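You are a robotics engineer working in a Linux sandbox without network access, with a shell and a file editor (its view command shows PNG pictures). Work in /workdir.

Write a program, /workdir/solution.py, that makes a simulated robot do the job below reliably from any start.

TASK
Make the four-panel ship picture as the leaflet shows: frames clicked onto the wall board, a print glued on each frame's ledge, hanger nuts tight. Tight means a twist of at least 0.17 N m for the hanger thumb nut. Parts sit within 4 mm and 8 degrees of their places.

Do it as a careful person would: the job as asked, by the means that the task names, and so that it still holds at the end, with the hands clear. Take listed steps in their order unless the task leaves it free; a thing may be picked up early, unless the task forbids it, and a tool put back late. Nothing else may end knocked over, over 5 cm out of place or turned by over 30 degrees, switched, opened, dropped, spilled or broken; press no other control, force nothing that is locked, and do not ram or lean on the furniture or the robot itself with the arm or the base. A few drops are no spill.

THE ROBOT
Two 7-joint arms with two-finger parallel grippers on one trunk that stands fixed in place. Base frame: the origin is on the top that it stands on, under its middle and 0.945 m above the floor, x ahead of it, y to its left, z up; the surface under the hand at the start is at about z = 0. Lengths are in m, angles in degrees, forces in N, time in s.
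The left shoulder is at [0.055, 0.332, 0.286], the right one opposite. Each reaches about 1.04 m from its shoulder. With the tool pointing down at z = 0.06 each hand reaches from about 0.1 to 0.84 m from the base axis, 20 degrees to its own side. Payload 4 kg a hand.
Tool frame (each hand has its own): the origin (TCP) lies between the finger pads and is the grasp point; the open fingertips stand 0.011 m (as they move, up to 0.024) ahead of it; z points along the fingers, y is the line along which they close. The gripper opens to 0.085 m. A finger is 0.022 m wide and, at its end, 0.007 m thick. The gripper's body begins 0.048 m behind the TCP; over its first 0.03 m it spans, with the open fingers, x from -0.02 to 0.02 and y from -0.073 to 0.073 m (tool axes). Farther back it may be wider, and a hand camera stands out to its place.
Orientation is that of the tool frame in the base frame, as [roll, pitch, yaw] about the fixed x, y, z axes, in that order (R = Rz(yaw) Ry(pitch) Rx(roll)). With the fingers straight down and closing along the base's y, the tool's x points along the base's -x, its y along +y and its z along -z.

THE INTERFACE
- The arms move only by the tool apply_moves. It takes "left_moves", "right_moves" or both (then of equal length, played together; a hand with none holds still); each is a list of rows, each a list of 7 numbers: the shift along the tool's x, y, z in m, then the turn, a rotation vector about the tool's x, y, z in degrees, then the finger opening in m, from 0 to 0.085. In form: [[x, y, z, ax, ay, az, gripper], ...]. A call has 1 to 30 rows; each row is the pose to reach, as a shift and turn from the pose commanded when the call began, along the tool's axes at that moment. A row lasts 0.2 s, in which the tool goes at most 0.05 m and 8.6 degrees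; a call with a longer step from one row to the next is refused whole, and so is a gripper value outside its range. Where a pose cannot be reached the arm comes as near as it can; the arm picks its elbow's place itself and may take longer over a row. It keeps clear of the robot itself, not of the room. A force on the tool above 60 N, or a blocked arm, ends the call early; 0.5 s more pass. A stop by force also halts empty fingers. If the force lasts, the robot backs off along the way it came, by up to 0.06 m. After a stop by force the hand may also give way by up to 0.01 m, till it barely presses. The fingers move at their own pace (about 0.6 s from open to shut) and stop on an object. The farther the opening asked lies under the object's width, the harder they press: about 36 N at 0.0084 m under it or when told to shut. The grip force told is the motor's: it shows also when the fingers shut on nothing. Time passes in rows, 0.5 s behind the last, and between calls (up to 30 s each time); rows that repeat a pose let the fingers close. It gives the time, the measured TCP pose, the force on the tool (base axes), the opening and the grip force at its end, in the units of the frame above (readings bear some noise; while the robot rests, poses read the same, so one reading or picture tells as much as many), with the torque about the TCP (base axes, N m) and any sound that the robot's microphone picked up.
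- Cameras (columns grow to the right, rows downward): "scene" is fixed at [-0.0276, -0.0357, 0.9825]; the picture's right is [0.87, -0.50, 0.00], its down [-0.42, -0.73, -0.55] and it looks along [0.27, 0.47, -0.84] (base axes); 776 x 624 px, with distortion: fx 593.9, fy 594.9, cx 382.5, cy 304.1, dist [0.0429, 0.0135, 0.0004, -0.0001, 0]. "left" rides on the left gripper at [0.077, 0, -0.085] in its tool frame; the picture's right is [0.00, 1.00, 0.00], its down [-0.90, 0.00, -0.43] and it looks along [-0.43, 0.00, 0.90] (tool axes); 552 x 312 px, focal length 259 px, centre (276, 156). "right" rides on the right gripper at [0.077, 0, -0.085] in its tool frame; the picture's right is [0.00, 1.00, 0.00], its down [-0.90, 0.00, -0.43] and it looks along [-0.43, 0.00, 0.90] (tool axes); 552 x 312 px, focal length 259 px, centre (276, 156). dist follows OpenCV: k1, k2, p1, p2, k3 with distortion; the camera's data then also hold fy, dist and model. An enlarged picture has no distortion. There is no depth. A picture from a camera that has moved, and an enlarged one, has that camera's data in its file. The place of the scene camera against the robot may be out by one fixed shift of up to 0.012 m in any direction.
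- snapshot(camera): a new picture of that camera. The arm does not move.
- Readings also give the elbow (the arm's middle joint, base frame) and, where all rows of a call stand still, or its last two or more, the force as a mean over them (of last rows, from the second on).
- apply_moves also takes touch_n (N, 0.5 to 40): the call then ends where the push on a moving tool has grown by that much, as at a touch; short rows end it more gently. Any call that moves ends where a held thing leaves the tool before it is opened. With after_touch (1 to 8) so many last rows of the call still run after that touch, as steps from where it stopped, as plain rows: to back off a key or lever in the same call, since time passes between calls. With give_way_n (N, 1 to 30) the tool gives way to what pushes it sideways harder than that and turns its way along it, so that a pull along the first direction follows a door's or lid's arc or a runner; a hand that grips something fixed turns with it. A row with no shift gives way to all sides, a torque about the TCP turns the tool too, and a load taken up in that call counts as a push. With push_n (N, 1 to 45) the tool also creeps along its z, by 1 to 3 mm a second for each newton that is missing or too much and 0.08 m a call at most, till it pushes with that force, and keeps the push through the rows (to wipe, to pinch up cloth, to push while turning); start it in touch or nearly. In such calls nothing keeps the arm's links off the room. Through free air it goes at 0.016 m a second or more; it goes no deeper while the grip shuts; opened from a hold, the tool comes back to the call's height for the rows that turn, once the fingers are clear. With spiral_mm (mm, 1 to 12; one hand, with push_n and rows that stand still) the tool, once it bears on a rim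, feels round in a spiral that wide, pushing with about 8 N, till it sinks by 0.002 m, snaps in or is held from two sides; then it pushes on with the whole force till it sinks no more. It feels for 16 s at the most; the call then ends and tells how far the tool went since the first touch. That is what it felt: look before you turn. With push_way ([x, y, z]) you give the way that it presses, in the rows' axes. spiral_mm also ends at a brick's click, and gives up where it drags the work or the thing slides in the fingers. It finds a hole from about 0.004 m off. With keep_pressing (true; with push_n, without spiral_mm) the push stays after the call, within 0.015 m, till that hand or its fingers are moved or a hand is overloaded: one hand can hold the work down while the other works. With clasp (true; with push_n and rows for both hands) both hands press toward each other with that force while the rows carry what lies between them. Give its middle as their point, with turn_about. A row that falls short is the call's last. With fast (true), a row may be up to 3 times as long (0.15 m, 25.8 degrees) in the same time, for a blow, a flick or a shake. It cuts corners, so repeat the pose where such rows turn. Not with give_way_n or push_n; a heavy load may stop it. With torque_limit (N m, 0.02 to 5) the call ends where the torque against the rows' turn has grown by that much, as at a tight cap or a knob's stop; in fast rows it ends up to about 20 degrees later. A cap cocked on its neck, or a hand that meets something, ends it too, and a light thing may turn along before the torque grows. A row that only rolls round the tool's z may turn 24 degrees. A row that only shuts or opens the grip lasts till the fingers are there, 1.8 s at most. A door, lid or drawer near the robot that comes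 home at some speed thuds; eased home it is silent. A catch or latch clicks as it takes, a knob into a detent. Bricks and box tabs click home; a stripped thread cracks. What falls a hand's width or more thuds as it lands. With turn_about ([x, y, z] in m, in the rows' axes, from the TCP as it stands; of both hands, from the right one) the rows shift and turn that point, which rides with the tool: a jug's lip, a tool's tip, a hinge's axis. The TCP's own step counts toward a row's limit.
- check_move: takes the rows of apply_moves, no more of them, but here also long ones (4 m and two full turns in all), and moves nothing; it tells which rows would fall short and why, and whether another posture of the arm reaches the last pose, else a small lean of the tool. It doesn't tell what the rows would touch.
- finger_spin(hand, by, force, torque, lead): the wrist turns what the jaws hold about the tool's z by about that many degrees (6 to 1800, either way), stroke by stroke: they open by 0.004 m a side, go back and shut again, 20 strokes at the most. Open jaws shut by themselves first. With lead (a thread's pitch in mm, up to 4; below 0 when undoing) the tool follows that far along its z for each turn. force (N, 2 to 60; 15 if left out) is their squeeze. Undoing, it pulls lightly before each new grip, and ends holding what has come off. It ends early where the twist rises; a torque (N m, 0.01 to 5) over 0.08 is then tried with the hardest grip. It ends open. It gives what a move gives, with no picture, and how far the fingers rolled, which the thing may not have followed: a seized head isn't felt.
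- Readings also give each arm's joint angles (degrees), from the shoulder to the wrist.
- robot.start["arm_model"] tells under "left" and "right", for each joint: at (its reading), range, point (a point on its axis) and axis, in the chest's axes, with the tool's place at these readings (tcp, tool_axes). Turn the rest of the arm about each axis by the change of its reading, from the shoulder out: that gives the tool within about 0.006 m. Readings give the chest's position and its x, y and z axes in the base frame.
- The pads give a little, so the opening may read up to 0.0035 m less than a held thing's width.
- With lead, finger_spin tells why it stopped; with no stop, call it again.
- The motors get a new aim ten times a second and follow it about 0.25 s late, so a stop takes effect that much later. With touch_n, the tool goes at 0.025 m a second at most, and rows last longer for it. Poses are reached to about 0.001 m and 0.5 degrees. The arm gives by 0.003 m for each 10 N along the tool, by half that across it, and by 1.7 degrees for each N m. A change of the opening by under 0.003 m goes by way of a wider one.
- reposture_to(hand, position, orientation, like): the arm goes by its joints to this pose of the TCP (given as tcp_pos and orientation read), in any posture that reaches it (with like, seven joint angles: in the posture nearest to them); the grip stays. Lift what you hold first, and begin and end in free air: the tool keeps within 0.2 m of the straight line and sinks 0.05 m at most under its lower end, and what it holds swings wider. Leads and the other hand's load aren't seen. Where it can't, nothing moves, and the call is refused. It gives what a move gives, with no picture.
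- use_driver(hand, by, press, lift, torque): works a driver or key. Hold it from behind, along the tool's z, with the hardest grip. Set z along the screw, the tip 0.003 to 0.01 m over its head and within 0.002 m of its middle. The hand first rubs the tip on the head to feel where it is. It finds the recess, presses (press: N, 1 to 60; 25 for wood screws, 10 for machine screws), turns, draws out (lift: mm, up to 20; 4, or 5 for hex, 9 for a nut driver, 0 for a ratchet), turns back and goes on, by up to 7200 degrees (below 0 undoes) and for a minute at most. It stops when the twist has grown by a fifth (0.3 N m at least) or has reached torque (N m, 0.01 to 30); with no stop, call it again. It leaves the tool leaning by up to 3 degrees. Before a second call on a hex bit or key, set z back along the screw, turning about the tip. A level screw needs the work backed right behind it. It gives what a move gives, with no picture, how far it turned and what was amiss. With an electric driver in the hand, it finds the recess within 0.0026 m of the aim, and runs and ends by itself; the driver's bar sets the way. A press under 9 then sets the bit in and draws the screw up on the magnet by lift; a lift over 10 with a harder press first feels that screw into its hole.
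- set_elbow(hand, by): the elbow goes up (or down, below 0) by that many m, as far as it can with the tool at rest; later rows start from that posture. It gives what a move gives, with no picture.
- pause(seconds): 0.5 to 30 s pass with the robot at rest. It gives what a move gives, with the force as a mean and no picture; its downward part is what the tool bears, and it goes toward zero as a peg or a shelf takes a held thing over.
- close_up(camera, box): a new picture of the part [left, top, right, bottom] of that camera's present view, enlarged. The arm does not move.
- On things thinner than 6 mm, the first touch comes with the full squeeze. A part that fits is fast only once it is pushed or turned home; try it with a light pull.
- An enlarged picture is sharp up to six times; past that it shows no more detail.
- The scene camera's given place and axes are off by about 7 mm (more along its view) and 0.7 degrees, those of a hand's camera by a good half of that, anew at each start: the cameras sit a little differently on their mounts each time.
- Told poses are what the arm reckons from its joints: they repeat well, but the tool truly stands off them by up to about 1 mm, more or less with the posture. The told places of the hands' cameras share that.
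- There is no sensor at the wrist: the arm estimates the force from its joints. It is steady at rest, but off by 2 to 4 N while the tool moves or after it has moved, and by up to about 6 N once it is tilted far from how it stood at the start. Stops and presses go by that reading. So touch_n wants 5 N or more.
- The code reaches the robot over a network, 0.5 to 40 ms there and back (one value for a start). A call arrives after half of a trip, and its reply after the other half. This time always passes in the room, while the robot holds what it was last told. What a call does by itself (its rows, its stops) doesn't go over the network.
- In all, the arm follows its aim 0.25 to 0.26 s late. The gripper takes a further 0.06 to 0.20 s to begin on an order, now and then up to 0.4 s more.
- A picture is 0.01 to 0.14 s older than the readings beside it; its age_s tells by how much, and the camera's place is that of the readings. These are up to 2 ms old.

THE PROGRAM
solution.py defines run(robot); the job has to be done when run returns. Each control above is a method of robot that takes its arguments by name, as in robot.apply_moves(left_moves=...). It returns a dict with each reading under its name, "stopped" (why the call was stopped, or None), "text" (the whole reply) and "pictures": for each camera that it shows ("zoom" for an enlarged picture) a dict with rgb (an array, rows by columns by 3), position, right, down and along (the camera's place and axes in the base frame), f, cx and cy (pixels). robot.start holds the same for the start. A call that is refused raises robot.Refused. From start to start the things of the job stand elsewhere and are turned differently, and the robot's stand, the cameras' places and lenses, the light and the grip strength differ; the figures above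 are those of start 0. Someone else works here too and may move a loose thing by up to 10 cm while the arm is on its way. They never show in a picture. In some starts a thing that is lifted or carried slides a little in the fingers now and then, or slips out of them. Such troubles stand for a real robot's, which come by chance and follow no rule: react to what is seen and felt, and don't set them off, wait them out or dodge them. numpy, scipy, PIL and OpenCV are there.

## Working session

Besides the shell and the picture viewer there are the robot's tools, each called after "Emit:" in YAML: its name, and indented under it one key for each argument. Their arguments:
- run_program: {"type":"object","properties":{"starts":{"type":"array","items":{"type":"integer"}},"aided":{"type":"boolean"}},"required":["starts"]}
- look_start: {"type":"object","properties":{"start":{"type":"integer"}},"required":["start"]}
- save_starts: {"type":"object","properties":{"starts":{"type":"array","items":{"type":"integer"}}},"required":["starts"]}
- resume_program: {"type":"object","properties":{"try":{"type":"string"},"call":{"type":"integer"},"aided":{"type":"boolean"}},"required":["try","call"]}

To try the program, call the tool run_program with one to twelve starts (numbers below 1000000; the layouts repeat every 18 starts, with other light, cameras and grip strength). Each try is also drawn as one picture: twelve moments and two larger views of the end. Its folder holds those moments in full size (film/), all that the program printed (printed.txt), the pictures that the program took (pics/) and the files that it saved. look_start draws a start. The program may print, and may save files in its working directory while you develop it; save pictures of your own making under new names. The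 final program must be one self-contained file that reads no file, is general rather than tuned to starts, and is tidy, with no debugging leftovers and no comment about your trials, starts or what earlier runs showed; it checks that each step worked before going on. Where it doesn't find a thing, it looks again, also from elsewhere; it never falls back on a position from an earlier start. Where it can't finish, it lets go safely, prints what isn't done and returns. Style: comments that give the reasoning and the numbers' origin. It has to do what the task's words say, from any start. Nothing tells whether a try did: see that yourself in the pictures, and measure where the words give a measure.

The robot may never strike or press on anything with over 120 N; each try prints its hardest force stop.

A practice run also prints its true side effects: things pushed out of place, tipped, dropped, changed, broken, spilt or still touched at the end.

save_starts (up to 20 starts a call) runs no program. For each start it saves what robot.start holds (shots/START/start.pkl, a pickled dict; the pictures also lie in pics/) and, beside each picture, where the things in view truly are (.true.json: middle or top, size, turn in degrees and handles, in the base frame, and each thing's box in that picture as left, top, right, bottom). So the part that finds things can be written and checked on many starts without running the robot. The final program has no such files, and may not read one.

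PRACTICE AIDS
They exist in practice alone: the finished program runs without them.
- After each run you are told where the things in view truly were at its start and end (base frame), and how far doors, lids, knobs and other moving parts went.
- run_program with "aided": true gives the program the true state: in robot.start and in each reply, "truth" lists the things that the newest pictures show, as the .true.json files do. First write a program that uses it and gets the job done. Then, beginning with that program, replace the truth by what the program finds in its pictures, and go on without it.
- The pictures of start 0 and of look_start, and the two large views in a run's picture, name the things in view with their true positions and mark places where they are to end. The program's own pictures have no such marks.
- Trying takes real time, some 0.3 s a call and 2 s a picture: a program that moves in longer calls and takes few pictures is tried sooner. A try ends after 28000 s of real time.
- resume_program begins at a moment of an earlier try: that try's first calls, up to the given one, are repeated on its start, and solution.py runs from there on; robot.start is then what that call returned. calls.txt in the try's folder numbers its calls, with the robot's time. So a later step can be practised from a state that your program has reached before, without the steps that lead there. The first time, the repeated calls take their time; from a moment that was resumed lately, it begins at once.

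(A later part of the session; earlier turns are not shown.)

```bash
cd /workdir; cat src/10_head.py src/15_parts.py src/20_kin.py
```

```text
"""Builds the four-panel ship picture: frames, glue, prints, hangers, nuts.

Lengths are in m, angles in degrees, forces in N. A pose is a 4 x 4 matrix in the base frame.
"""
import itertools
from collections import Counter, namedtuple

import cv2
import numpy as np
from scipy import ndimage
from scipy.optimize import least_squares
from scipy.spatial.transform import Rotation

UP = np.array([0.0, 0.0, 1.0])


class Trouble(Exception):
    """A step did not work out; the caller may try it again."""


# ---------------------------------------------------------------- poses

def turn(axis, degrees):
    """Pose(s) turned about the axis 'x', 'y' or 'z'."""
    angle = np.radians(np.asarray(degrees, float))
    i, j = {"x": (1, 2), "y": (2, 0), "z": (0, 1)}[axis]
    pose = np.tile(np.eye(4), angle.shape + (1, 1))
    pose[..., i, i] = pose[..., j, j] = np.cos(angle)
    pose[..., j, i] = np.sin(angle)
    pose[..., i, j] = -np.sin(angle)
    return pose


def shift(x=0.0, y=0.0, z=0.0):
    pose = np.eye(4)
    pose[:3, 3] = x, y, z
    return pose


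def flat(x, y, z, yaw):
    """Pose of a thing that lies level."""
    return shift(x, y, z) @ turn("z", yaw)


def pose_of(position, rotation):
    pose = shift(*position)
    pose[:3, :3] = rotation
    return pose


def inverse(pose):
    return np.linalg.inv(pose)


def carry(pose, points):
    """Points given in the pose's own frame, in the frame that the pose is given in."""
    return np.asarray(points, float) @ pose[:3, :3].T + pose[:3, 3]


def yaw_of(pose):
    return np.degrees(np.arctan2(pose[1, 0], pose[0, 0]))


def tilt_of(pose):
    return np.degrees(np.arccos(min(pose[2, 2], 1.0)))


def level(pose):
    return flat(*pose[:3, 3], yaw_of(pose))


def wrap(degrees, period=360.0):
    return (degrees + period / 2) % period - period / 2


def rotvec_of(pose):
    return Rotation.from_matrix(pose[:3, :3]).as_rotvec(degrees=True)


def norm(vectors):
    return np.linalg.norm(vectors, axis=-1)


def gap(a, b):
    """Level distance between two poses."""
    return norm(a[:2, 3] - b[:2, 3])


# Tool pointing straight down, closing along y, its camera on the -x side.
DOWN = turn("y", 180)


# ---------------------------------------------------------------- the parts

def rectangle(width, length, x=0.0, y=0.0):
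    return np.array([[-1, -1], [1, -1], [1, 1], [-1, 1]]) * [width / 2, length / 2] + [x, y]


def circle(diameter, x=0.0, y=0.0, corners=20):
    angle = np.linspace(0, 2 * np.pi, corners, endpoint=False)
    return np.c_[np.cos(angle), np.sin(angle)] * diameter / 2 + [x, y]


def ramp(value, low, high):
    return np.clip((value - low) / (high - low), 0, 1)


class Kind:
    """A sort of thing: its box, its edges and its colour.

    loops are (corners, top, foot), heights over the underside; the first is the outline, the others
    are of another colour. A hole's corners run clockwise. foot is None where only the top edge
    shows. colour rates pixels by (red - green) and (green - blue), both as parts of the brightness,
    and by the brightness; the bench is (0, 0, 1). The thing looks the same every period degrees.
    """

    def __init__(self, name, size, period=180, colour=None, loops=(), rests_at=0.0):
        self.name, self.size, self.period, self.colour = name, np.array(size), period, colour
        self.loops = loops or [(rectangle(*size[:2]), size[2], 0.0)]
        self.rests_at = rests_at  # height of its underside as it is laid out
        self.radius = norm(self.size[:2]) / 2
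        samples = []  # points on the edges; the edge's direction; the way to the side face's other edge
        for corners, top, foot in self.loops:
            for a, b in zip(corners, np.roll(corners, -1, 0)):
                along = np.r_[b - a, 0] / norm(b - a)
                count = int(norm(b - a) / np.clip(self.radius / 20, 0.0015, 0.005)) + 1
                for part in (np.arange(count) + 1) / (count + 1):
                    for z, other in [(top, top)] if foot is None else [(top, foot), (foot, top)]:
                        samples.append([[*(a + part * (b - a)), z - size[2] / 2], along, UP * (other - z)])
        self.points, self.tangents, self.sides = np.swapaxes(samples, 0, 1)

    def edges(self, eye, focal):
        """Points, directions and worth of the edges seen from eye. The two of a thin side face run together."""
        sight = eye - self.points
        facing = (np.cross(self.tangents, UP) * sight).sum(1) / norm(sight)
        side = facing * norm(self.sides) * focal / norm(sight)  # its width in pixels
        seen = (side > 0.6) | (self.sides[:, 2] <= 0)
        return self.points[seen], self.tangents[seen], np.where((side > 0.6) & (side < 2.5), 0.25, 1)[seen]


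class Round(Kind):
    """A thing of pieces round its z axis, each given by the (radius, height) of its corners."""

    def __init__(self, name, size, colour, loops, pieces):
        super().__init__(name, size, 1, colour, loops)
        angle = np.radians(np.arange(0, 360, 10))
        outward = np.c_[np.cos(angle), np.sin(angle), 0 * angle]
        self.skins = []  # grids of points and their normals
        for piece in pieces:
            piece, rings = np.array(piece) - [0, size[2] / 2], []
            slopes = np.r_[-np.pi / 2, -np.arctan2(*np.diff(piece, axis=0).T), np.pi / 2]
            for i, corner in enumerate(piece):
                rings += [(*corner, slope) for slope in np.linspace(slopes[i], slopes[i + 1], 4)]
                if i + 1 < len(piece):
                    count = int(norm(piece[i + 1] - corner) / 0.002)
                    rings += [(*p, slopes[i + 1]) for p in np.linspace(corner, piece[i + 1], count + 2)[1:-1]]
            radius, z, slope = np.array(rings).T[:, :, None, None]
            self.skins.append((radius * outward + z * UP, np.cos(slope) * outward + np.sin(slope) * UP))

    def edges(self, eye, focal):
        """Its outline is where the skin turns away from the eye."""
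        points, tangents = [], []
        for skin, normals in self.skins:
            facing = (normals * (eye - skin)).sum(-1)
            turns = (facing * np.roll(facing, 1, 1) < 0) | (facing * np.vstack([facing[:1], facing[:-1]]) < 0)
            points.append(skin[turns])
            tangents.append(np.cross(normals[turns], eye - skin[turns]))
        points, tangents = np.vstack(points), np.vstack(tangents)
        sight = points + np.arange(0.005, 0.1, 0.005)[:, None, None] * (eye - points) / norm(eye - points)[:, None]
        inside = (norm(sight[..., :2]) < self.size[0] / 2 - 0.002) & (np.abs(sight[..., 2] + 0.023) < 0.037)
        seen = ~inside.any(0)  # the body hides what lies behind it
        return points[seen], tangents[seen] / norm(tangents[seen])[:, None], np.ones(seen.sum())


def wooden(red, yellow, bright):
    return ramp(red + yellow, 0.1, 0.26)


def brassy(red, yellow, bright):
    return ramp(yellow, 0.22, 0.45)


def printed(red, yellow, bright):
    """The prints are blue all over, but for the red ship."""
    return np.maximum(ramp(-yellow, 0.03, 0.13), ramp(red - yellow, 0.1, 0.3))


# All sizes are measured on the parts. The board's x runs along its row of frames, its y to the edge
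# with the studs; each frame clicks over two clips.
SLOTS = (np.arange(4) - 1.5) * 0.089
SLOT_Y = -0.018
STUDS = (-0.12, 0.12)
STUD_Y = 0.0905
BOARD = Kind("board", (0.37, 0.2, 0.014), 360, wooden, [(rectangle(0.37, 0.2), 0.014, 0.0)] + [
    (rectangle(0.0443, 0.0183, x, SLOT_Y + y), 0.0197, 0.014) for x in SLOTS for y in (-0.0505, 0.0505)])
FRAME = Kind("frame", (0.073, 0.148, 0.022), 180, lambda red, yellow, bright: ramp(-red - yellow, 0.06, 0.24),
             [(rectangle(0.073, 0.148), 0.022, 0.0), (rectangle(0.045, 0.12)[::-1], 0.017, 0.0)])
PRINT = Kind("print", (0.058, 0.133, 0.005), 180, printed, rests_at=0.018)
HANGER = Kind("hanger", (0.022, 0.052, 0.004), 360, brassy, [(rectangle(0.022, 0.052), 0.0037, 0.0004)] + [
    (circle(d, 0, y)[::-1], 0.0037, 0.0004) for d, y in ((0.009, 0.017), (0.0075, -0.004), (0.0056, -0.018))])
NUT = Kind("nut", (0.025, 0.025, 0.014), 30, brassy,
           [(circle(0.0252, corners=12), 0.014, 0.0), (circle(0.0065)[::-1], 0.014, None)])
BOTTLE = Round("glue bottle", (0.038, 0.038, 0.125), lambda red, yellow, bright: ramp(-yellow, 0.15, 0.33),
               [(circle(0.019), 0.095, None), (circle(0.038), 0.075, 0.0)],  # found by its violet cap
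               [[(0.0165, 0), (0.019, 0.003), (0.019, 0.072), (0.0165, 0.079), (0.011, 0.085)],
                [(0.0099, 0.0857), (0.0099, 0.0955), (0.0041, 0.1), (0.0015, 0.126)]])
HANGER_REST = Kind("hanger rest", (0.024, 0.15, 0.01), 180, wooden)
PRINT_REST = Kind("print rest", (0.082, 0.157, 0.008))  # the share of its base under one print
LEAFLET = Kind("leaflet", (0.3, 0.42, 0.002))
LEAFLET_FOOT = Kind("leaflet", (0.03, 0.42, 0.006), 180,  # the white strip along its lower edge
                    lambda red, yellow, bright: ramp(-red - yellow, 0.02, 0.09) * ramp(bright, 0.6, 0.9))
LEAN = turn("y", -62) @ shift(0.15)  # from the middle of the leaflet's foot to that of its sheet


class Thing:
    """Something on the bench; its pose is that of the middle of its box."""

    def __init__(self, kind, pose, name=None):
        self.kind, self.pose, self.size, self.name = kind, pose, kind.size, name or kind.name
        self.doubtful = kind is HANGER  # needs a close look; from afar a hanger's ends look alike
        self.motifs = Counter()  # of a print: how many views showed which

    def identify(self, view):
        """Names a print after what most views of it have shown, and turns its pose to have y to the sky."""
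        if self.kind is PRINT:
            motif, self.pose = view.motif(self.pose)
            self.motifs[motif] += 1
            self.name = self.motifs.most_common(1)[0][0]

    @property
    def foot(self):
        return self.pose[2, 3] - self.size[2] / 2

    @property
    def top(self):
        return self.pose[2, 3] + self.size[2] / 2


# ---------------------------------------------------------------- kinematics and room

def tip_ahead(opening):
    """How far the fingertips stand ahead of the TCP: they swing on 57 mm links."""
    return np.sqrt(0.0571 ** 2 - (opening / 2 - 0.0049) ** 2) - 0.0327


class Chain:
    """One arm's joints. Stretched upright, their axes alternate between z and y."""

    ELBOWS = np.array([0.0, -20, 20, -45, 45, -70, 70])  # third-joint angles to choose from

    def __init__(self, start, side):
        model = start["arm_model"][side]
        points = np.vstack([model["point"], model["tcp"]]) + start["chest position"]
        axes = np.array(model["axis"], float)
        for i in range(7):
            back = Rotation.from_rotvec(-model["at"][i] * axes[i] / norm(axes[i]), degrees=True)
            points[i + 1:] = points[i] + back.apply(points[i + 1:] - points[i])
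            axes[i:] = back.apply(axes[i:])
        self.signs = np.sign(axes.sum(axis=1))
        self.limits = np.array(model["range"], float)
        self.foot = points[0]
        self.links = np.diff(points, axis=0)

    def forward(self, joints):
        """Places of the joints (n, 7, 3) and poses of the tool (n, 4, 4)."""
        joints = np.atleast_2d(joints)
        pose, places = shift(*self.foot)[None].repeat(len(joints), 0), []
        for i in range(7):
            places.append(pose[:, :3, 3])
            pose = pose @ turn("zy"[i % 2], self.signs[i] * joints[:, i]) @ shift(*self.links[i])
        return np.stack(places, 1), pose @ turn("z", 180)

    def solve(self, poses, elbow, flip):
        """Joint angles for tool poses, given the third joint and the wrist's sense (+1 or -1).

        Closed form: the distance of the wrist fixes joint 4, its direction joints 1 and 2, and
        what is left of the turn joints 5 to 7. All three arguments broadcast; NaN is no reach.
        """
        upper, fore = self.links[1:3, 2].sum(), self.links[3:5, 2].sum()
        a, b = self.links[0:2, 1].sum(), self.links[2:4, 1].sum()  # sideways steps in the arm
        wrist = poses[..., :3, 3] - poses[..., :3, 2] * self.links[5:, 2].sum()
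        x, y, z = np.moveaxis(wrist - self.foot - UP * self.links[0, 2], -1, 0)
        t3 = np.radians(elbow * self.signs[2])
        rest = x * x + y * y + z * z - a * a - b * b - upper ** 2 - fore ** 2 - 2 * a * b * np.cos(t3)
        u, v = 2 * upper * fore, 2 * a * fore * np.sin(t3)
        with np.errstate(invalid="ignore"):
            t4 = np.arctan2(v, u) + np.arccos(rest / np.hypot(u, v))
            vx = fore * np.sin(t4) * np.cos(t3) - b * np.sin(t3)
            vy = fore * np.sin(t4) * np.sin(t3) + b * np.cos(t3) + a
            out = np.sqrt(x * x + y * y - vy * vy)
        t2 = np.arctan2(out, z) - np.arctan2(vx, upper + fore * np.cos(t4))
        t1 = np.arctan2(y, x) - np.arctan2(vy, out)
        first = np.degrees(np.broadcast_arrays(t1, t2, t3, t4))
        arm = turn("z", first[0]) @ turn("y", first[1]) @ turn("z", first[2]) @ turn("y", first[3])
        w = np.swapaxes(arm[..., :3, :3], -1, -2) @ (poses @ turn("z", 180))[..., :3, :3]
        last = np.degrees(np.broadcast_arrays(
            np.arctan2(flip * w[..., 1, 2], flip * w[..., 0, 2]),
            flip * np.arccos(np.clip(w[..., 2, 2], -1, 1)),
            np.arctan2(flip * w[..., 2, 1], -flip * w[..., 2, 0])))
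        return wrap(np.stack(np.broadcast_arrays(*first, *last), -1) * self.signs)

    def slack(self, joints):
        """Degrees to the nearest stop; a nearly stretched elbow or wrist counts as one."""
        room = np.minimum(joints - self.limits[:, 0], self.limits[:, 1] - joints).min(-1)
        stretched = np.minimum(joints[..., 3] - 15, np.abs(joints[..., 5]) - 8)
        return np.nan_to_num(np.minimum(room, stretched), nan=-1.0)


# The arm is covered with balls, rows of (x, y, z, radius). Six each lie along upper arm and
# forearm; those of wrist, gripper body and cameras are in the tool frame.
LINK_RADII = [0.052, 0.046, 0.046, 0.048, 0.055, 0.068, 0.055, 0.044, 0.042, 0.042, 0.05, 0.056]
HAND_BALLS = np.array([
    [0, 0, -0.26, 0.044], [0, 0, -0.21, 0.042], [0, 0, -0.16, 0.042], [0, 0, -0.12, 0.043],
    [0, 0, -0.085, 0.039], [0.052, 0.026, -0.155, 0.026], [0.052, -0.026, -0.155, 0.026],
    [0.05, 0, -0.11, 0.02], [0.083, 0, -0.096, 0.024]])
BODY_BALLS = len(LINK_RADII) + len(HAND_BALLS)  # all further ones are fingers or what they hold
NO_LOAD = np.empty((0, 4))


def hand_balls(opening, load=NO_LOAD):
    half, tip = opening / 2, tip_ahead(opening)
    finger = [[0, 0.03 + 0.55 * half, -0.055, 0.022], [0, half + 0.012, tip - 0.048, 0.017],
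              [0, half + 0.004, tip - 0.024, 0.011]]
    finger += [[x, half + 0.0035, tip - 0.004, 0.004] for x in (-0.007, 0, 0.007)]
    return np.vstack([HAND_BALLS, finger, np.multiply(finger, [1, -1, 1, 1]), load])


def fingertips(tools, *openings):
    """Corners of the fingers' ends, for one tool pose or several."""
    corners = [[x, side * (opening / 2 + y), tip_ahead(opening), 1] for opening in openings
               for x in (-0.011, 0.011) for y in (0, 0.007) for side in (1, -1)]
    return (corners @ np.swapaxes(tools, -1, -2))[..., :3]


def box_balls(pose, size):
    """Balls that roughly fill a box."""
    radius = max(min(size) / 2, 0.008)
    rows = [np.linspace(-1, 1, int(s / 0.04) + 2) * (s - radius) / 2 if s > 2.1 * radius else [0] for s in size]
    return np.array([[*carry(pose, point), radius] for point in itertools.product(*rows)])


def to_segment(points, a, b):
    a, b = np.asarray(a, float), np.asarray(b, float)
    along = np.clip(((points - a) * (b - a)).sum(-1) / ((b - a) ** 2).sum(-1), 0, 1)
    return norm(points - a - along[..., None] * (b - a))


def to_box(points, pose, size):
    beyond = np.abs(carry(inverse(pose), points)) - np.divide(size, 2)
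    return norm(np.maximum(beyond, 0)) + np.minimum(beyond.max(-1), 0)


class Room:
    """What the arms have to keep clear of."""

    CLUTTER = 0.04  # no flat thing on the bench stands higher: a frame on the board is 0.036

    def __init__(self):
        self.leaflet = None  # middle of its foot, x pointing to the wall behind it
        self.things = []
        self.arms = []

    def over(self, thing):
        """The things that reach higher than this one, and so may hide a part of it."""
        return [t for t in self.things if t is not thing and t.top > thing.top]

    def under(self, thing, pose):
        """The thing, and all that lies lower than it does at that pose."""
        return [t for t in self.things if t is thing or t.top < pose[2, 3] - thing.size[2] / 2 + 0.002]

    def distance(self, points, skip):
        """From points to the wall, the leaflets, the robot's mast and the standing bottle."""
        # Until the leaflet is seen, it may stand anywhere along a wall that is close by.
        foot = shift(0.39) if self.leaflet is None else self.leaflet
        x, y, z = np.moveaxis(carry(inverse(foot), points), -1, 0)
        # The sheet, 0.42 wide, leans back at 62 degrees up to 0.265; its stand reaches 0.193 back
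        # to the wall. The leaflet of the next job begins 0.8 to the right.
        beside = -1.0 if self.leaflet is None else np.minimum(np.abs(y) - 0.212, y + 0.8)
        found = np.maximum(np.maximum(0.475 * z - 0.88 * x, z - 0.268), beside)
        found = np.minimum(found, foot[0, 3] + 0.195 - points[..., 0])
        if self.leaflet is not None:
            found = np.minimum(found, 1.0 - y)  # the side wall
        for a, b, radius in (([0.06, 0, 0.09], [-0.08, 0, 0.07], 0.05),
                             ([0, 0, 0.1], [-0.25, 0, 0.95], 0.04),
                             ([-0.15, -0.05, 0.95], [-0.15, 0.05, 0.95], 0.13)):
            found = np.minimum(found, to_segment(points, a, b) - radius)
        for thing in self.things:
            if thing.size[2] > self.CLUTTER and thing not in skip:
                found = np.minimum(found, to_box(points, thing.pose, thing.size))
        return found

    def clearance(self, arm, joints, balls, working=False, skip=()):
        """Least free distance for each posture.

        On the way the whole arm has to stay over the clutter. When working, fingers and load may go
        down between the things; those in skip are the ones that they are meant to touch.
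        """
        places, tool = arm.chain.forward(joints)
        along = np.linspace(0, 1, 7)[1:, None]
        links = [places[:, None, i] + along * (places[:, None, i + 2] - places[:, None, i])
                 for i in (1, 3)]
        hand = balls[:, :3] @ np.swapaxes(tool[:, :3, :3], 1, 2) + tool[:, None, :3, 3]
        points = np.concatenate(links + [hand], 1)
        radii = np.r_[LINK_RADII, balls[:, 3]]
        found = self.distance(points, skip)
        for other in self.arms:
            if other is arm:
                column = to_segment(hand, arm.chain.foot * [1, 1, 0], places[0, 1]) - 0.055
                upper = to_segment(hand, places[:, None, 1], places[:, None, 3]) - 0.055
                found[:, len(LINK_RADII):] = np.minimum(found[:, len(LINK_RADII):],
                                                        np.minimum(column, upper))
            else:  # an arm in skip is going to be parked by then
                for a, b, radius in other.capsules(other.home if other in skip else other.joints):
                    found = np.minimum(found, to_segment(points, a, b) - radius)
        if not working:
            return (np.minimum(found, points[..., 2] - self.CLUTTER) - radii).min(1)
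        found[:, :BODY_BALLS] = np.minimum(found, points[..., 2] - 0.015)[:, :BODY_BALLS]
        for thing in self.things:
            if thing not in skip:
                # Next to low things, whose places are well known, 8 mm less room will do.
                near = to_box(hand, thing.pose, thing.size) + 0.008
                found[:, len(LINK_RADII):] = np.minimum(found[:, len(LINK_RADII):], near)
        return (found - radii).min(1)
```

```bash
cd /workdir; cat src/30_arm.py src/40_vision.py
```

```text
# ---------------------------------------------------------------- moving an arm

OPEN = 0.085
BACK = shift(z=-0.08)  # the tool comes to a thing, and leaves it, along its own axis
LIFT = shift(z=0.06)  # what it holds goes straight up and down
WORK_MARGIN = 0.009  # free distance asked of a working pose
WAY_MARGIN = 0.025  # and of the way there
CAMERA = shift(0.077, 0, -0.0844) @ turn("y", -25.5) @ turn("z", 90)  # in the tool frame
JOINT_WEIGHTS = np.array([1, 1, 1, 1, 0.6, 0.8, 0.4])  # what a degree of each joint costs


class Arm:
    def __init__(self, robot, side, room):
        self.robot, self.side, self.room = robot, side, room
        self.chain = Chain(robot.start, side)
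        outward = np.sign(self.chain.foot[1])
        self.home = np.array([70 * outward, -5, 0, 100, 0, 85, 70 * outward]) * self.chain.signs
        self.mount = np.eye(4)  # where the camera truly sits, from where it is told to
        self.tint = None  # the bench's colour in that camera
        self.held = None  # the thing between the fingers; its pose is then given in the tool frame
        self.hold = None  # the Grip that it is held in
        self.bias = np.zeros(3)  # from the TCP as it is read to where the camera's told place has it
        self.read(robot.start)
        self.aim = self.pose  # the pose last commanded: rows count from it
        self.order = OPEN  # the opening last commanded
        room.arms.append(self)

    def read(self, reply):
        rotation = Rotation.from_euler("xyz", reply[self.side + "_orientation"], degrees=True)
        self.pose = pose_of(reply[self.side + "_tcp_pos"] + self.bias, rotation.as_matrix())
        self.joints = np.array(reply[self.side + "_joint angles"], float)
        self.opening = reply[self.side + "_gripper_width"]
        self.squeeze = reply[self.side + "_grip_force"]
        self.twist = reply[self.side + "_ft_torque"][2]  # about the vertical
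        self.text = reply["text"]
        return reply

    @property
    def other(self):
        return next(arm for arm in self.room.arms if arm is not self)

    @property
    def load(self):
        return NO_LOAD if self.held is None else box_balls(self.held.pose, self.held.size)

    @property
    def cost_of_parking(self):
        return 0.03 * np.abs(self.joints - self.home) @ JOINT_WEIGHTS

    def capsules(self, joints):
        places, tool = (a[0] for a in self.chain.forward(joints))
        return ((places[0] * [1, 1, 0], places[1], 0.055), (places[1], places[3], 0.07),
                (places[3], places[5], 0.07), (places[5], tool[:3, 3], 0.11))

    def postures(self, poses, opening=OPEN, load=NO_LOAD, skip=()):
        """Rates m sequences of k tool poses (m, k, 4, 4) that are to be gone through in line.

        Gives each one's cost (inf if it cannot be done) and the best joints for its first pose.
        """
        poses = np.asarray(poses)
        elbows, flips = np.repeat(Chain.ELBOWS, 2), np.tile([1.0, -1.0], len(Chain.ELBOWS))
        joints = self.chain.solve(poses[:, None], elbows[:, None], flips[:, None])
        slack = self.chain.slack(joints).min(-1)
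        good = slack > 4
        good &= (np.abs(np.diff(np.nan_to_num(joints), axis=2)) < 70).all((2, 3))
        free = np.zeros(good.shape)
        if good.any():
            free[good] = self.room.clearance(self, joints[good].reshape(-1, 7), hand_balls(opening, load),
                                             True, skip).reshape(good.sum(), -1).min(1)
        way = np.abs(np.nan_to_num(joints[:, :, 0]) - self.joints) @ JOINT_WEIGHTS
        cost = (0.03 * way + 0.08 * np.abs(elbows) + 0.6 * np.maximum(15 - slack, 0)
                + 500 * np.maximum(WAY_MARGIN - free, 0))
        cost[~good | (free < WORK_MARGIN)] = np.inf
        best, each = cost.argmin(1), np.arange(len(poses))
        return cost[each, best], joints[each, best, 0]

    def route(self, goal):
        """Postures between which straight moves of the joints lead to the goal in free air."""
        balls = hand_balls(self.opening, self.load)
        start = self.joints
        ends = np.minimum(self.room.clearance(self, [start, goal], balls) - 0.003, WAY_MARGIN)

        def free(froms, tos):
            # Near either end the way may be as tight as that end is.
            part = np.linspace(0, 1, 26)[:, None]
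            joints = (froms[:, None] + part * (tos - froms)[:, None]).reshape(-1, 7)
            eased = [e + 0.001 * np.maximum(np.abs(joints - q).max(1) - 8, 0)
                     for e, q in zip(ends, (start, goal))]
            need = np.minimum(np.minimum(*eased), WAY_MARGIN)
            return (self.room.clearance(self, joints, balls) >= need).reshape(len(froms), -1).all(1)

        def length(a, b):
            return norm((a - b) * JOINT_WEIGHTS)

        if free(start[None], goal[None])[0]:
            return [goal]
        random = np.random.default_rng(0)
        for spread in (12, 25, 45, 70):
            vias = start + random.random((150, 1)) * (goal - start) + random.normal(0, spread, (150, 7))
            vias = np.clip(vias, self.chain.limits[:, 0] + 8, self.chain.limits[:, 1] - 8)
            vias = vias[(self.room.clearance(self, vias, balls) > WAY_MARGIN) & (vias[:, 3] > 20)]
            if not len(vias):
                continue
            out = free(np.tile(start, (len(vias), 1)), vias)
            home = free(vias, np.tile(goal, (len(vias), 1)))
            if (out & home).any():
                return [min(vias[out & home], key=lambda v: length(start, v) + length(v, goal)), goal]
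            pairs = sorted(itertools.product(vias[out], vias[home]),
                           key=lambda p: length(start, p[0]) + length(*p) + length(p[1], goal))[:200]
            if pairs:
                joined = free(*np.swapaxes(pairs, 0, 1))
                if joined.any():
                    return [*pairs[joined.argmax()], goal]
        raise Trouble("no free way for the %s arm" % self.side)

    def hop(self, goal):
        """One straight move of the joints, halved while it is more than reposture_to takes."""
        part = np.linspace(0, 1, 13)[:, None]
        tool = self.chain.forward(self.joints + part * (goal - self.joints))[1]
        path = tool[:, :3, 3]
        bulge = norm(path - path[0] - part * (path[-1] - path[0])).max()
        sag = min(path[0, 2], path[-1, 2]) - path[:, 2].min()
        size = np.abs((goal - self.joints) * JOINT_WEIGHTS).max()
        if bulge < 0.12 and sag < 0.03 and size < 75:
            try:
                angles = Rotation.from_matrix(tool[-1, :3, :3]).as_euler("xyz", degrees=True)
                reply = self.read(self.robot.reposture_to(
                    hand=self.side, position=(path[-1] - self.bias).tolist(),
                    orientation=angles.tolist(), like=goal.tolist()))
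            except self.robot.Refused as refusal:
                if size < 15:
                    raise Trouble("a move of the %s arm was refused: %s" % (self.side, refusal))
            else:
                self.aim = self.pose if reply["stopped"] else tool[-1]
                if reply["stopped"]:
                    raise Trouble("the %s arm was stopped: %s" % (self.side, reply["stopped"]))
                return
        self.hop((self.joints + goal) / 2)
        self.hop(goal)

    def travel(self, goal):
        if np.abs(goal - self.joints).max() > 0.3:
            for joints in self.route(goal):
                self.hop(joints)

    def rows(self, rows, **options):
        """Plays rows; gives why they were stopped, if they were."""
        reply = self.read(self.robot.apply_moves(**{self.side + "_moves": rows}, **options))
        self.order = rows[-1][6]
        if reply["stopped"] or "push_n" in options or "out of reach" in self.text:
            self.aim = self.pose
        else:
            last = Rotation.from_rotvec(rows[-1][3:6], degrees=True).as_matrix()
            self.aim = self.aim @ pose_of(rows[-1][:3], last)
        return reply["stopped"]

    def line(self, pose=None, opening=None, step=0.03, rest=0, **options):
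        """Takes the tool straight to a pose. With options a stop is told, otherwise it is trouble."""
        pose = self.aim if pose is None else pose
        opening = self.order if opening is None else opening
        while True:
            move = inverse(self.aim) @ pose
            whole = np.r_[move[:3, 3], rotvec_of(move)]
            count = int(max(norm(whole[:3]) / step, norm(whole[3:]) / 8) + 1)
            rows = [[*(whole * min((i + 1) / count, 1)).tolist(), float(opening)]
                    for i in range(count + rest)]
            stopped = self.rows(rows[:30], **options)
            if stopped and not options:
                raise Trouble("the %s arm was stopped: %s" % (self.side, stopped))
            if stopped or len(rows) <= 30 or "out of reach" in self.text:
                return stopped

    def through(self, poses, **options):
        """Plays up to 30 poses, a row each."""
        moves = inverse(self.aim) @ poses
        return self.rows([[*move[:3, 3].tolist(), *rotvec_of(move).tolist(), self.order] for move in moves], **options)

    def creep(self, pose, force=6):
        """Goes slowly toward a pose; gives by how much it fell short, because it touched something."""
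        stopped = self.line(pose, step=0.004, touch_n=force)
        if stopped and "as was asked" not in stopped:
            raise Trouble("the %s arm was stopped: %s" % (self.side, stopped))
        return norm((self.pose - pose)[:3, 3]) if stopped else 0.0

    def true_up(self, pose):
        """Friction leaves the tool up to 1 mm and half a degree off its aim; aims past the pose by that."""
        for _ in range(2):
            miss = inverse(self.pose) @ pose
            if gap(self.pose, pose) > 0.0005 or norm(rotvec_of(miss)) > 0.4:
                self.line(self.aim @ miss)

    def grip(self, opening):
        self.line(opening=opening)

    def holds(self, grip):
        """Whether the fingers have stopped on something as wide as the grip expects. The pads give 3.5 mm."""
        return max(grip.shut + 0.001, grip.width - 0.004) < self.opening < grip.width + 0.003

    def rise(self, height):
        self.line(shift(z=height) @ self.aim)

    def back_off(self):
        self.line(self.aim @ BACK)

    def park(self):
        """Folds the arm up on its own side, where it hides nothing and hinders nobody."""
        if np.abs(self.joints - self.home).max() > 10:
            self.travel(self.home)

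    def picture(self, kind=None, pose=None):
        """A view through the hand camera; enlarged, if a thing is given, to that and 10 mm round it."""
        whole = self.robot.start["pictures"][self.side]
        size = frame = np.array(whole["rgb"].shape[1::-1])
        if kind is not None:
            corners = np.array(list(itertools.product((-1, 1), repeat=3))) * (kind.size / 2 + [0.01, 0.01, 0])
            seen = carry(inverse(self.pose @ CAMERA @ self.mount) @ pose, corners)
            pixels = np.clip(frame / 2 + whole["f"] * seen[:, :2] / np.maximum(seen[:, 2:], 0.01), 0, frame)
            size = np.clip((np.ptp(pixels, axis=0) / frame).max(), 1 / 6, 1) * frame
        if size[0] > 0.9 * frame[0]:
            view = View(self.robot.snapshot(camera=self.side)["pictures"][self.side], self)
        else:
            corner = np.clip((pixels.min(0) + pixels.max(0) - size) / 2, 0, frame - size)
            box = np.rint([*corner, *(corner + size)]).astype(int).tolist()
            view = View(self.robot.close_up(camera=self.side, box=box)["pictures"]["zoom"], self)
        self.bias += 0.25 * (view.tool - self.pose)[:3, 3]
        self.pose = view.tool
        return view


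# ---------------------------------------------------------------- reading pictures

def nudge(step):
    """Pose of a shift and a rotation vector, six numbers."""
    return pose_of(step[:3], cv2.Rodrigues(np.radians(step[3:]))[0])


# How far a fit may be expected to change a pose: shifts along and turns about the thing's own axes.
SLIDING = np.array([0.01, 0.01, 0, 0, 0, 10])
LOOSE = np.array([0.01, 0.01, 0.01, 10, 10, 10])


def finger_boxes(tool, opening):
    """Boxes (pose, size) round the pads and their links, with 3 mm to spare."""
    half, tip = opening / 2, tip_ahead(opening)
    return [(tool @ shift(0, side * y, z), size) for side in (1, -1) for y, z, size in (
        (half + 0.005, tip - 0.025, (0.028, 0.015, 0.056)), (half + 0.022, tip - 0.065, (0.04, 0.055, 0.06)))]


class Match:
    """Points on a thing's edges, and the lines in one picture that they were found on."""

    def __init__(self, view, points, weights, pixels, across, scale):
        self.view, self.points, self.weights, self.pixels, self.across = view, points, weights, pixels, across
        self.scale = scale  # pixels a metre

    def misses(self, pose, mount=None):
        return ((self.view.pixels(carry(pose, self.points), mount) - self.pixels) * self.across).sum(1)

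    def errors(self, pose, mount=None):
        """Weighted misses. The arm's own error shifts a whole picture by some 0.3 mm: that is let off."""
        errors = self.misses(pose, mount) * self.weights
        slopes = self.across * self.weights[:, None] * 0.0003 * self.scale
        slip = np.linalg.solve(slopes.T @ slopes + np.eye(2), slopes.T @ errors)
        return np.r_[errors - slopes @ slip, slip]


def adjust(matches, pose, freedom):
    """The pose near the given one that fits the matches best."""
    def errors(step):
        moved = pose @ nudge(step * freedom)
        return np.concatenate([step] + [m.errors(moved) for m in matches])

    return pose @ nudge(least_squares(errors, np.zeros(6), method="lm").x * freedom)


class View:
    """A picture of a hand camera."""

    def __init__(self, picture, arm):
        self.rgb = picture["rgb"].astype(np.float32)
        axes = Rotation.from_matrix(np.column_stack([picture[k] for k in ("right", "down", "along")]))
        self.told = pose_of(picture["position"], axes.as_matrix())
        self.focal, self.centre = picture["f"], np.array([picture["cx"], picture["cy"]]) - 0.5
        self.arm, self.tool = arm, self.told @ inverse(CAMERA)
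        self.fingers = finger_boxes(self.tool, arm.opening)
        self.load = [] if arm.held is None else [(self.tool @ arm.held.pose, arm.held.size + 0.006)]

    @property
    def eye(self):
        return (self.told @ self.arm.mount)[:3, 3]

    def pixels(self, points, mount=None):
        seen = carry(inverse(self.told @ (self.arm.mount if mount is None else mount)), points)
        return self.centre + self.focal * seen[..., :2] / np.maximum(seen[..., 2:], 1e-3)

    def sample(self, image, pixels):
        pixels = pixels.astype(np.float32)
        return cv2.remap(image, pixels[..., 0], pixels[..., 1], cv2.INTER_LINEAR, borderMode=cv2.BORDER_REPLICATE)

    def shows(self, points, things=()):
        """Whether points are in the picture, and hidden neither by the hand nor by the things."""
        pixels = self.pixels(points)
        shown = ((pixels > 2) & (pixels < np.array(self.rgb.shape[1::-1]) - 3)).all(-1)
        for pose, size in self.fingers + self.load + [(t.pose, t.size - 0.001) for t in things]:
            eye = carry(inverse(pose), self.eye)
            way = carry(inverse(pose), points) - eye + 1e-9
            a, b = ((side * np.array(size) / 2 - eye) / way for side in (-1, 1))
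            shown &= np.maximum(np.minimum(a, b).max(-1), 0) > np.minimum(np.maximum(a, b).min(-1), 1)
        return shown

    def colours(self, points):
        """Red - green, green - blue and brightness at points, all against the bench's colour."""
        rgb = (self.sample(self.rgb, self.pixels(points)) + 4) / self.arm.tint
        bright = rgb.mean(-1)
        return (rgb[..., 0] - rgb[..., 1]) / bright, (rgb[..., 1] - rgb[..., 2]) / bright, bright

    def plan(self, z, step, things=()):
        """A level grid of points over the bench, and which of them show something else than the things."""
        x, y = np.meshgrid(np.arange(-0.08, 0.66, step), self.eye[1] + np.arange(-0.4, 0.4, step))
        points = np.dstack([x, y, np.full(x.shape, z)])
        return points, self.shows(self.eye + (points - self.eye) * self.eye[2] / (self.eye[2] - z), things)

    def bench_colour(self):
        """The commonest hue at the bench's height is the bench's own."""
        points, shown = self.plan(0, 0.008)
        rgb = self.sample(self.rgb, self.pixels(points))[shown] + 4
        hue = np.diff(np.log(rgb))
        count = (norm(hue[:, None] - hue[None, ::11]) < 0.03).sum(0)
        return np.median(rgb[norm(hue - hue[::11][count.argmax()]) < 0.04], 0)

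    def candidates(self, kind, things):
        """(contrast, pose) wherever a patch of the kind's shape and colour stands out, best first."""
        step = np.clip(kind.radius / 20, 0.0016, 0.005)
        points, shown = self.plan(kind.rests_at + kind.loops[0][1], step, things)
        rating = kind.colour(*self.colours(points))
        rating = np.where(shown, rating, np.median(rating[shown])).astype(np.float32)
        half = int((kind.radius + 0.012) / step) + 1
        rating = cv2.copyMakeBorder(rating, *[half] * 4, cv2.BORDER_CONSTANT, value=float(np.median(rating)))
        yaws = np.arange(0, kind.period, np.clip(np.degrees(1.2 * step / kind.radius), 1.5, 15))
        contrast = []
        for yaw in yaws:
            patch, around = np.zeros((2, 2 * half + 1, 2 * half + 1), np.uint8)
            for i, (corners, _, _) in sorted(enumerate(kind.loops), key=lambda l: -np.ptp(l[1][0])):
                outline = np.int32((corners @ turn("z", yaw)[:2, :2].T / step + half) * 16)
                cv2.fillPoly(patch, [outline], int(i == 0), shift=4)
            around = cv2.dilate(patch, np.ones((3, 3)), iterations=int(0.008 / step) + 1) - patch
            contrast.append(cv2.matchTemplate(rating, np.float32(patch / patch.sum() - around / around.sum()), cv2.TM_CCORR))
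        best = np.max(contrast, 0)
        peaks = np.argwhere((best == ndimage.maximum_filter(best, int(kind.size[:2].min() / step))) & (best > 0.3))
        return sorted(((best[i, j], flat(*points[i, j, :2], kind.rests_at + kind.size[2] / 2,
                                         yaws[np.argmax([c[i, j] for c in contrast])]))
                       for i, j in peaks), key=lambda c: -c[0])

    def edges(self, kind, pose, things):
        """Points, directions and worth of the thing's edges that show, in its own frame."""
        edges = kind.edges(carry(inverse(pose), self.eye), self.focal)
        shown = self.shows(carry(pose, edges[0]), things)
        return [each[shown] for each in edges]

    def profiles(self, kind, pose, reach, things):
        """Samples across the thing's visible edges, as far as reach to each side.

        Gives the edge points as a Match, the offsets in pixels and the contrast at each of them.
        """
        points, tangents, worth = self.edges(kind, pose, things)
        if len(points) < 12:
            raise Trouble("the %s is not in sight" % kind.name)
        pixels = self.pixels(carry(pose, points))
        along = self.pixels(carry(pose, points + 1e-4 * tangents)) - pixels
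        across = along[:, ::-1] * [1, -1] / norm(along)[:, None]
        scale = self.focal / np.median(norm(carry(pose, points) - self.eye))
        step = max(reach * scale / 15, 0.25)
        offsets, blur = np.arange(-15, 16) * step, max(step, 0.8)
        colours = self.sample(cv2.GaussianBlur(self.rgb, (0, 0), blur),
                              pixels[:, None] + offsets[:, None] * across[:, None])
        colours = ndimage.gaussian_filter1d(colours, 0.5 / step, axis=1, mode="nearest") if step < 1 else colours
        contrast = norm(np.gradient(colours, axis=1)) * blur / step / (colours.mean((1, 2))[:, None] + 40)
        return Match(self, points, worth, pixels, across, scale), offsets, contrast

    def match(self, kind, pose, reach, freedom=LOOSE, things=(), plane=np.eye(3)):
        """Finds a thing's edges within reach of where the pose has them.

        The search runs along the first two rows of plane, in the thing's frame, and about the third.
        Gives the match, the pose that fits it, and the share of the edges that were found there.
        """
        freedom = freedom * [1, 1, 1, 1, 1, kind is not BOTTLE]  # its turn does not show
        # First all shifts and turns are tried, which does not get caught on single wrong edges.
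        sight = carry(inverse(pose), self.eye)
        unit = np.c_[np.vstack([plane[:2], 0 * UP, 3 * sight / norm(sight) * (freedom[2] > 0)]),
                     np.outer([0, 0, np.degrees(1 / kind.radius), 0], plane[2])] * (freedom > 0)
        grid = np.array(list(itertools.product(range(-9, 10), range(-9, 10), range(-5, 6),
                                               range(-3, 4) if freedom[2] else [0])), np.float32)
        while True:
            match, offsets, contrast = self.profiles(kind, pose, 1.5 * reach, things)
            steps, few = unit * reach / 9, np.arange(0, len(contrast), len(contrast) // 150 + 1)
            slopes = np.float32([match.misses(pose @ nudge(s))[few] for s in steps] / (offsets[1] - offsets[0]))
            index = np.clip(np.rint(grid @ slopes).astype(np.int32) + 15, 0, 30)
            score = np.tanh(contrast / 0.08)[few, index] @ np.sqrt(match.weights[few])
            pose = pose @ nudge(grid[(score * (1 - 0.002 * norm(grid))).argmax()] @ steps)
            reach /= 3
            if reach < max(0.001, 1.5 / match.scale):
                break
        # Then each point goes to the clearest edge close by, and outliers count less and less.
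        for reach in (0.002, 0.001, 0.001, 0.0005):
            match, offsets, contrast = self.profiles(kind, pose, reach, things)
            left, middle, right = contrast[:, :-2], contrast[:, 1:-1], contrast[:, 2:]
            clear = np.tanh(middle / 0.05) * (middle > left) * (middle >= right)
            near = 1 / (1 + (4 * offsets[1:-1] / offsets[-1]) ** 2)
            at = np.arange(len(clear)), (clear * near).argmax(1)
            bend = np.minimum(left - 2 * middle + right, -1e-9)[at]
            found = offsets[1:-1][at[1]] + (offsets[1] - offsets[0]) * np.clip((left - right)[at] / bend / 2, -1, 1)
            match.pixels = match.pixels + found[:, None] * match.across
            # Neighbouring points err together: a picture counts as 30 of them, each good to half a pixel.
            worth = match.weights
            match.weights = worth * clear[at] * near[at[1]] * 2 * np.sqrt(30 / max(worth.sum(), 60))
            pose = adjust([match], pose, freedom)
        good = (np.abs(match.misses(pose)) < offsets[-1] / 3) & (clear[at] > (0.6 if kind.name == "board" else 0.3))
        return match, pose, np.average(good, weights=worth)

    def motif(self, pose):
        """Which print lies there, and its pose with y to the sky, which is smoother and darker than the sea."""
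        x, y = np.meshgrid(np.linspace(-0.025, 0.025, 13), np.linspace(-0.06, 0.06, 30))
        red, yellow, bright = self.colours(carry(pose, np.dstack([x, y, np.full(x.shape, 0.0025)])))
        red, blue = red * bright, -yellow * bright  # glare adds white, which leaves these as they are
        surf = np.abs(np.diff(bright, 2, axis=0)) * bright[1:-1]
        if surf[:10].mean() < surf[-10:].mean():
            pose, blue = pose @ turn("z", 180), blue[::-1]
        # The ship covers 34 % of the stern print and 12 % of the bow print. The middle of the wave print
        # is as blue as its sky, that of the rock print a third as blue.
        sky = np.median(blue[19:])
        ship, grey = (red > 0.3 * sky).mean(), np.median(blue[10:17]) < 0.7 * sky
        return ("stern" if ship > 0.22 else "bow" if ship > 0.05 else "rock" if grey else "wave") + " print", pose

    def dabs(self, pose):
        """How many white dabs show on the long ledges of the frame that lies there."""
        x, y = np.meshgrid((-0.0265, 0.0265), np.arange(-0.066, 0.066, 0.001))
        points = carry(pose, np.dstack([x, y, np.full(x.shape, 0.008)]))
        bright = self.colours(points)[2]
        white = (bright - ndimage.grey_opening(bright, (16, 1)) > 0.25) & self.shows(points)
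        return ndimage.label(ndimage.binary_opening(white, np.ones((4, 1))), [[0, 1, 0]] * 3)[1]
```

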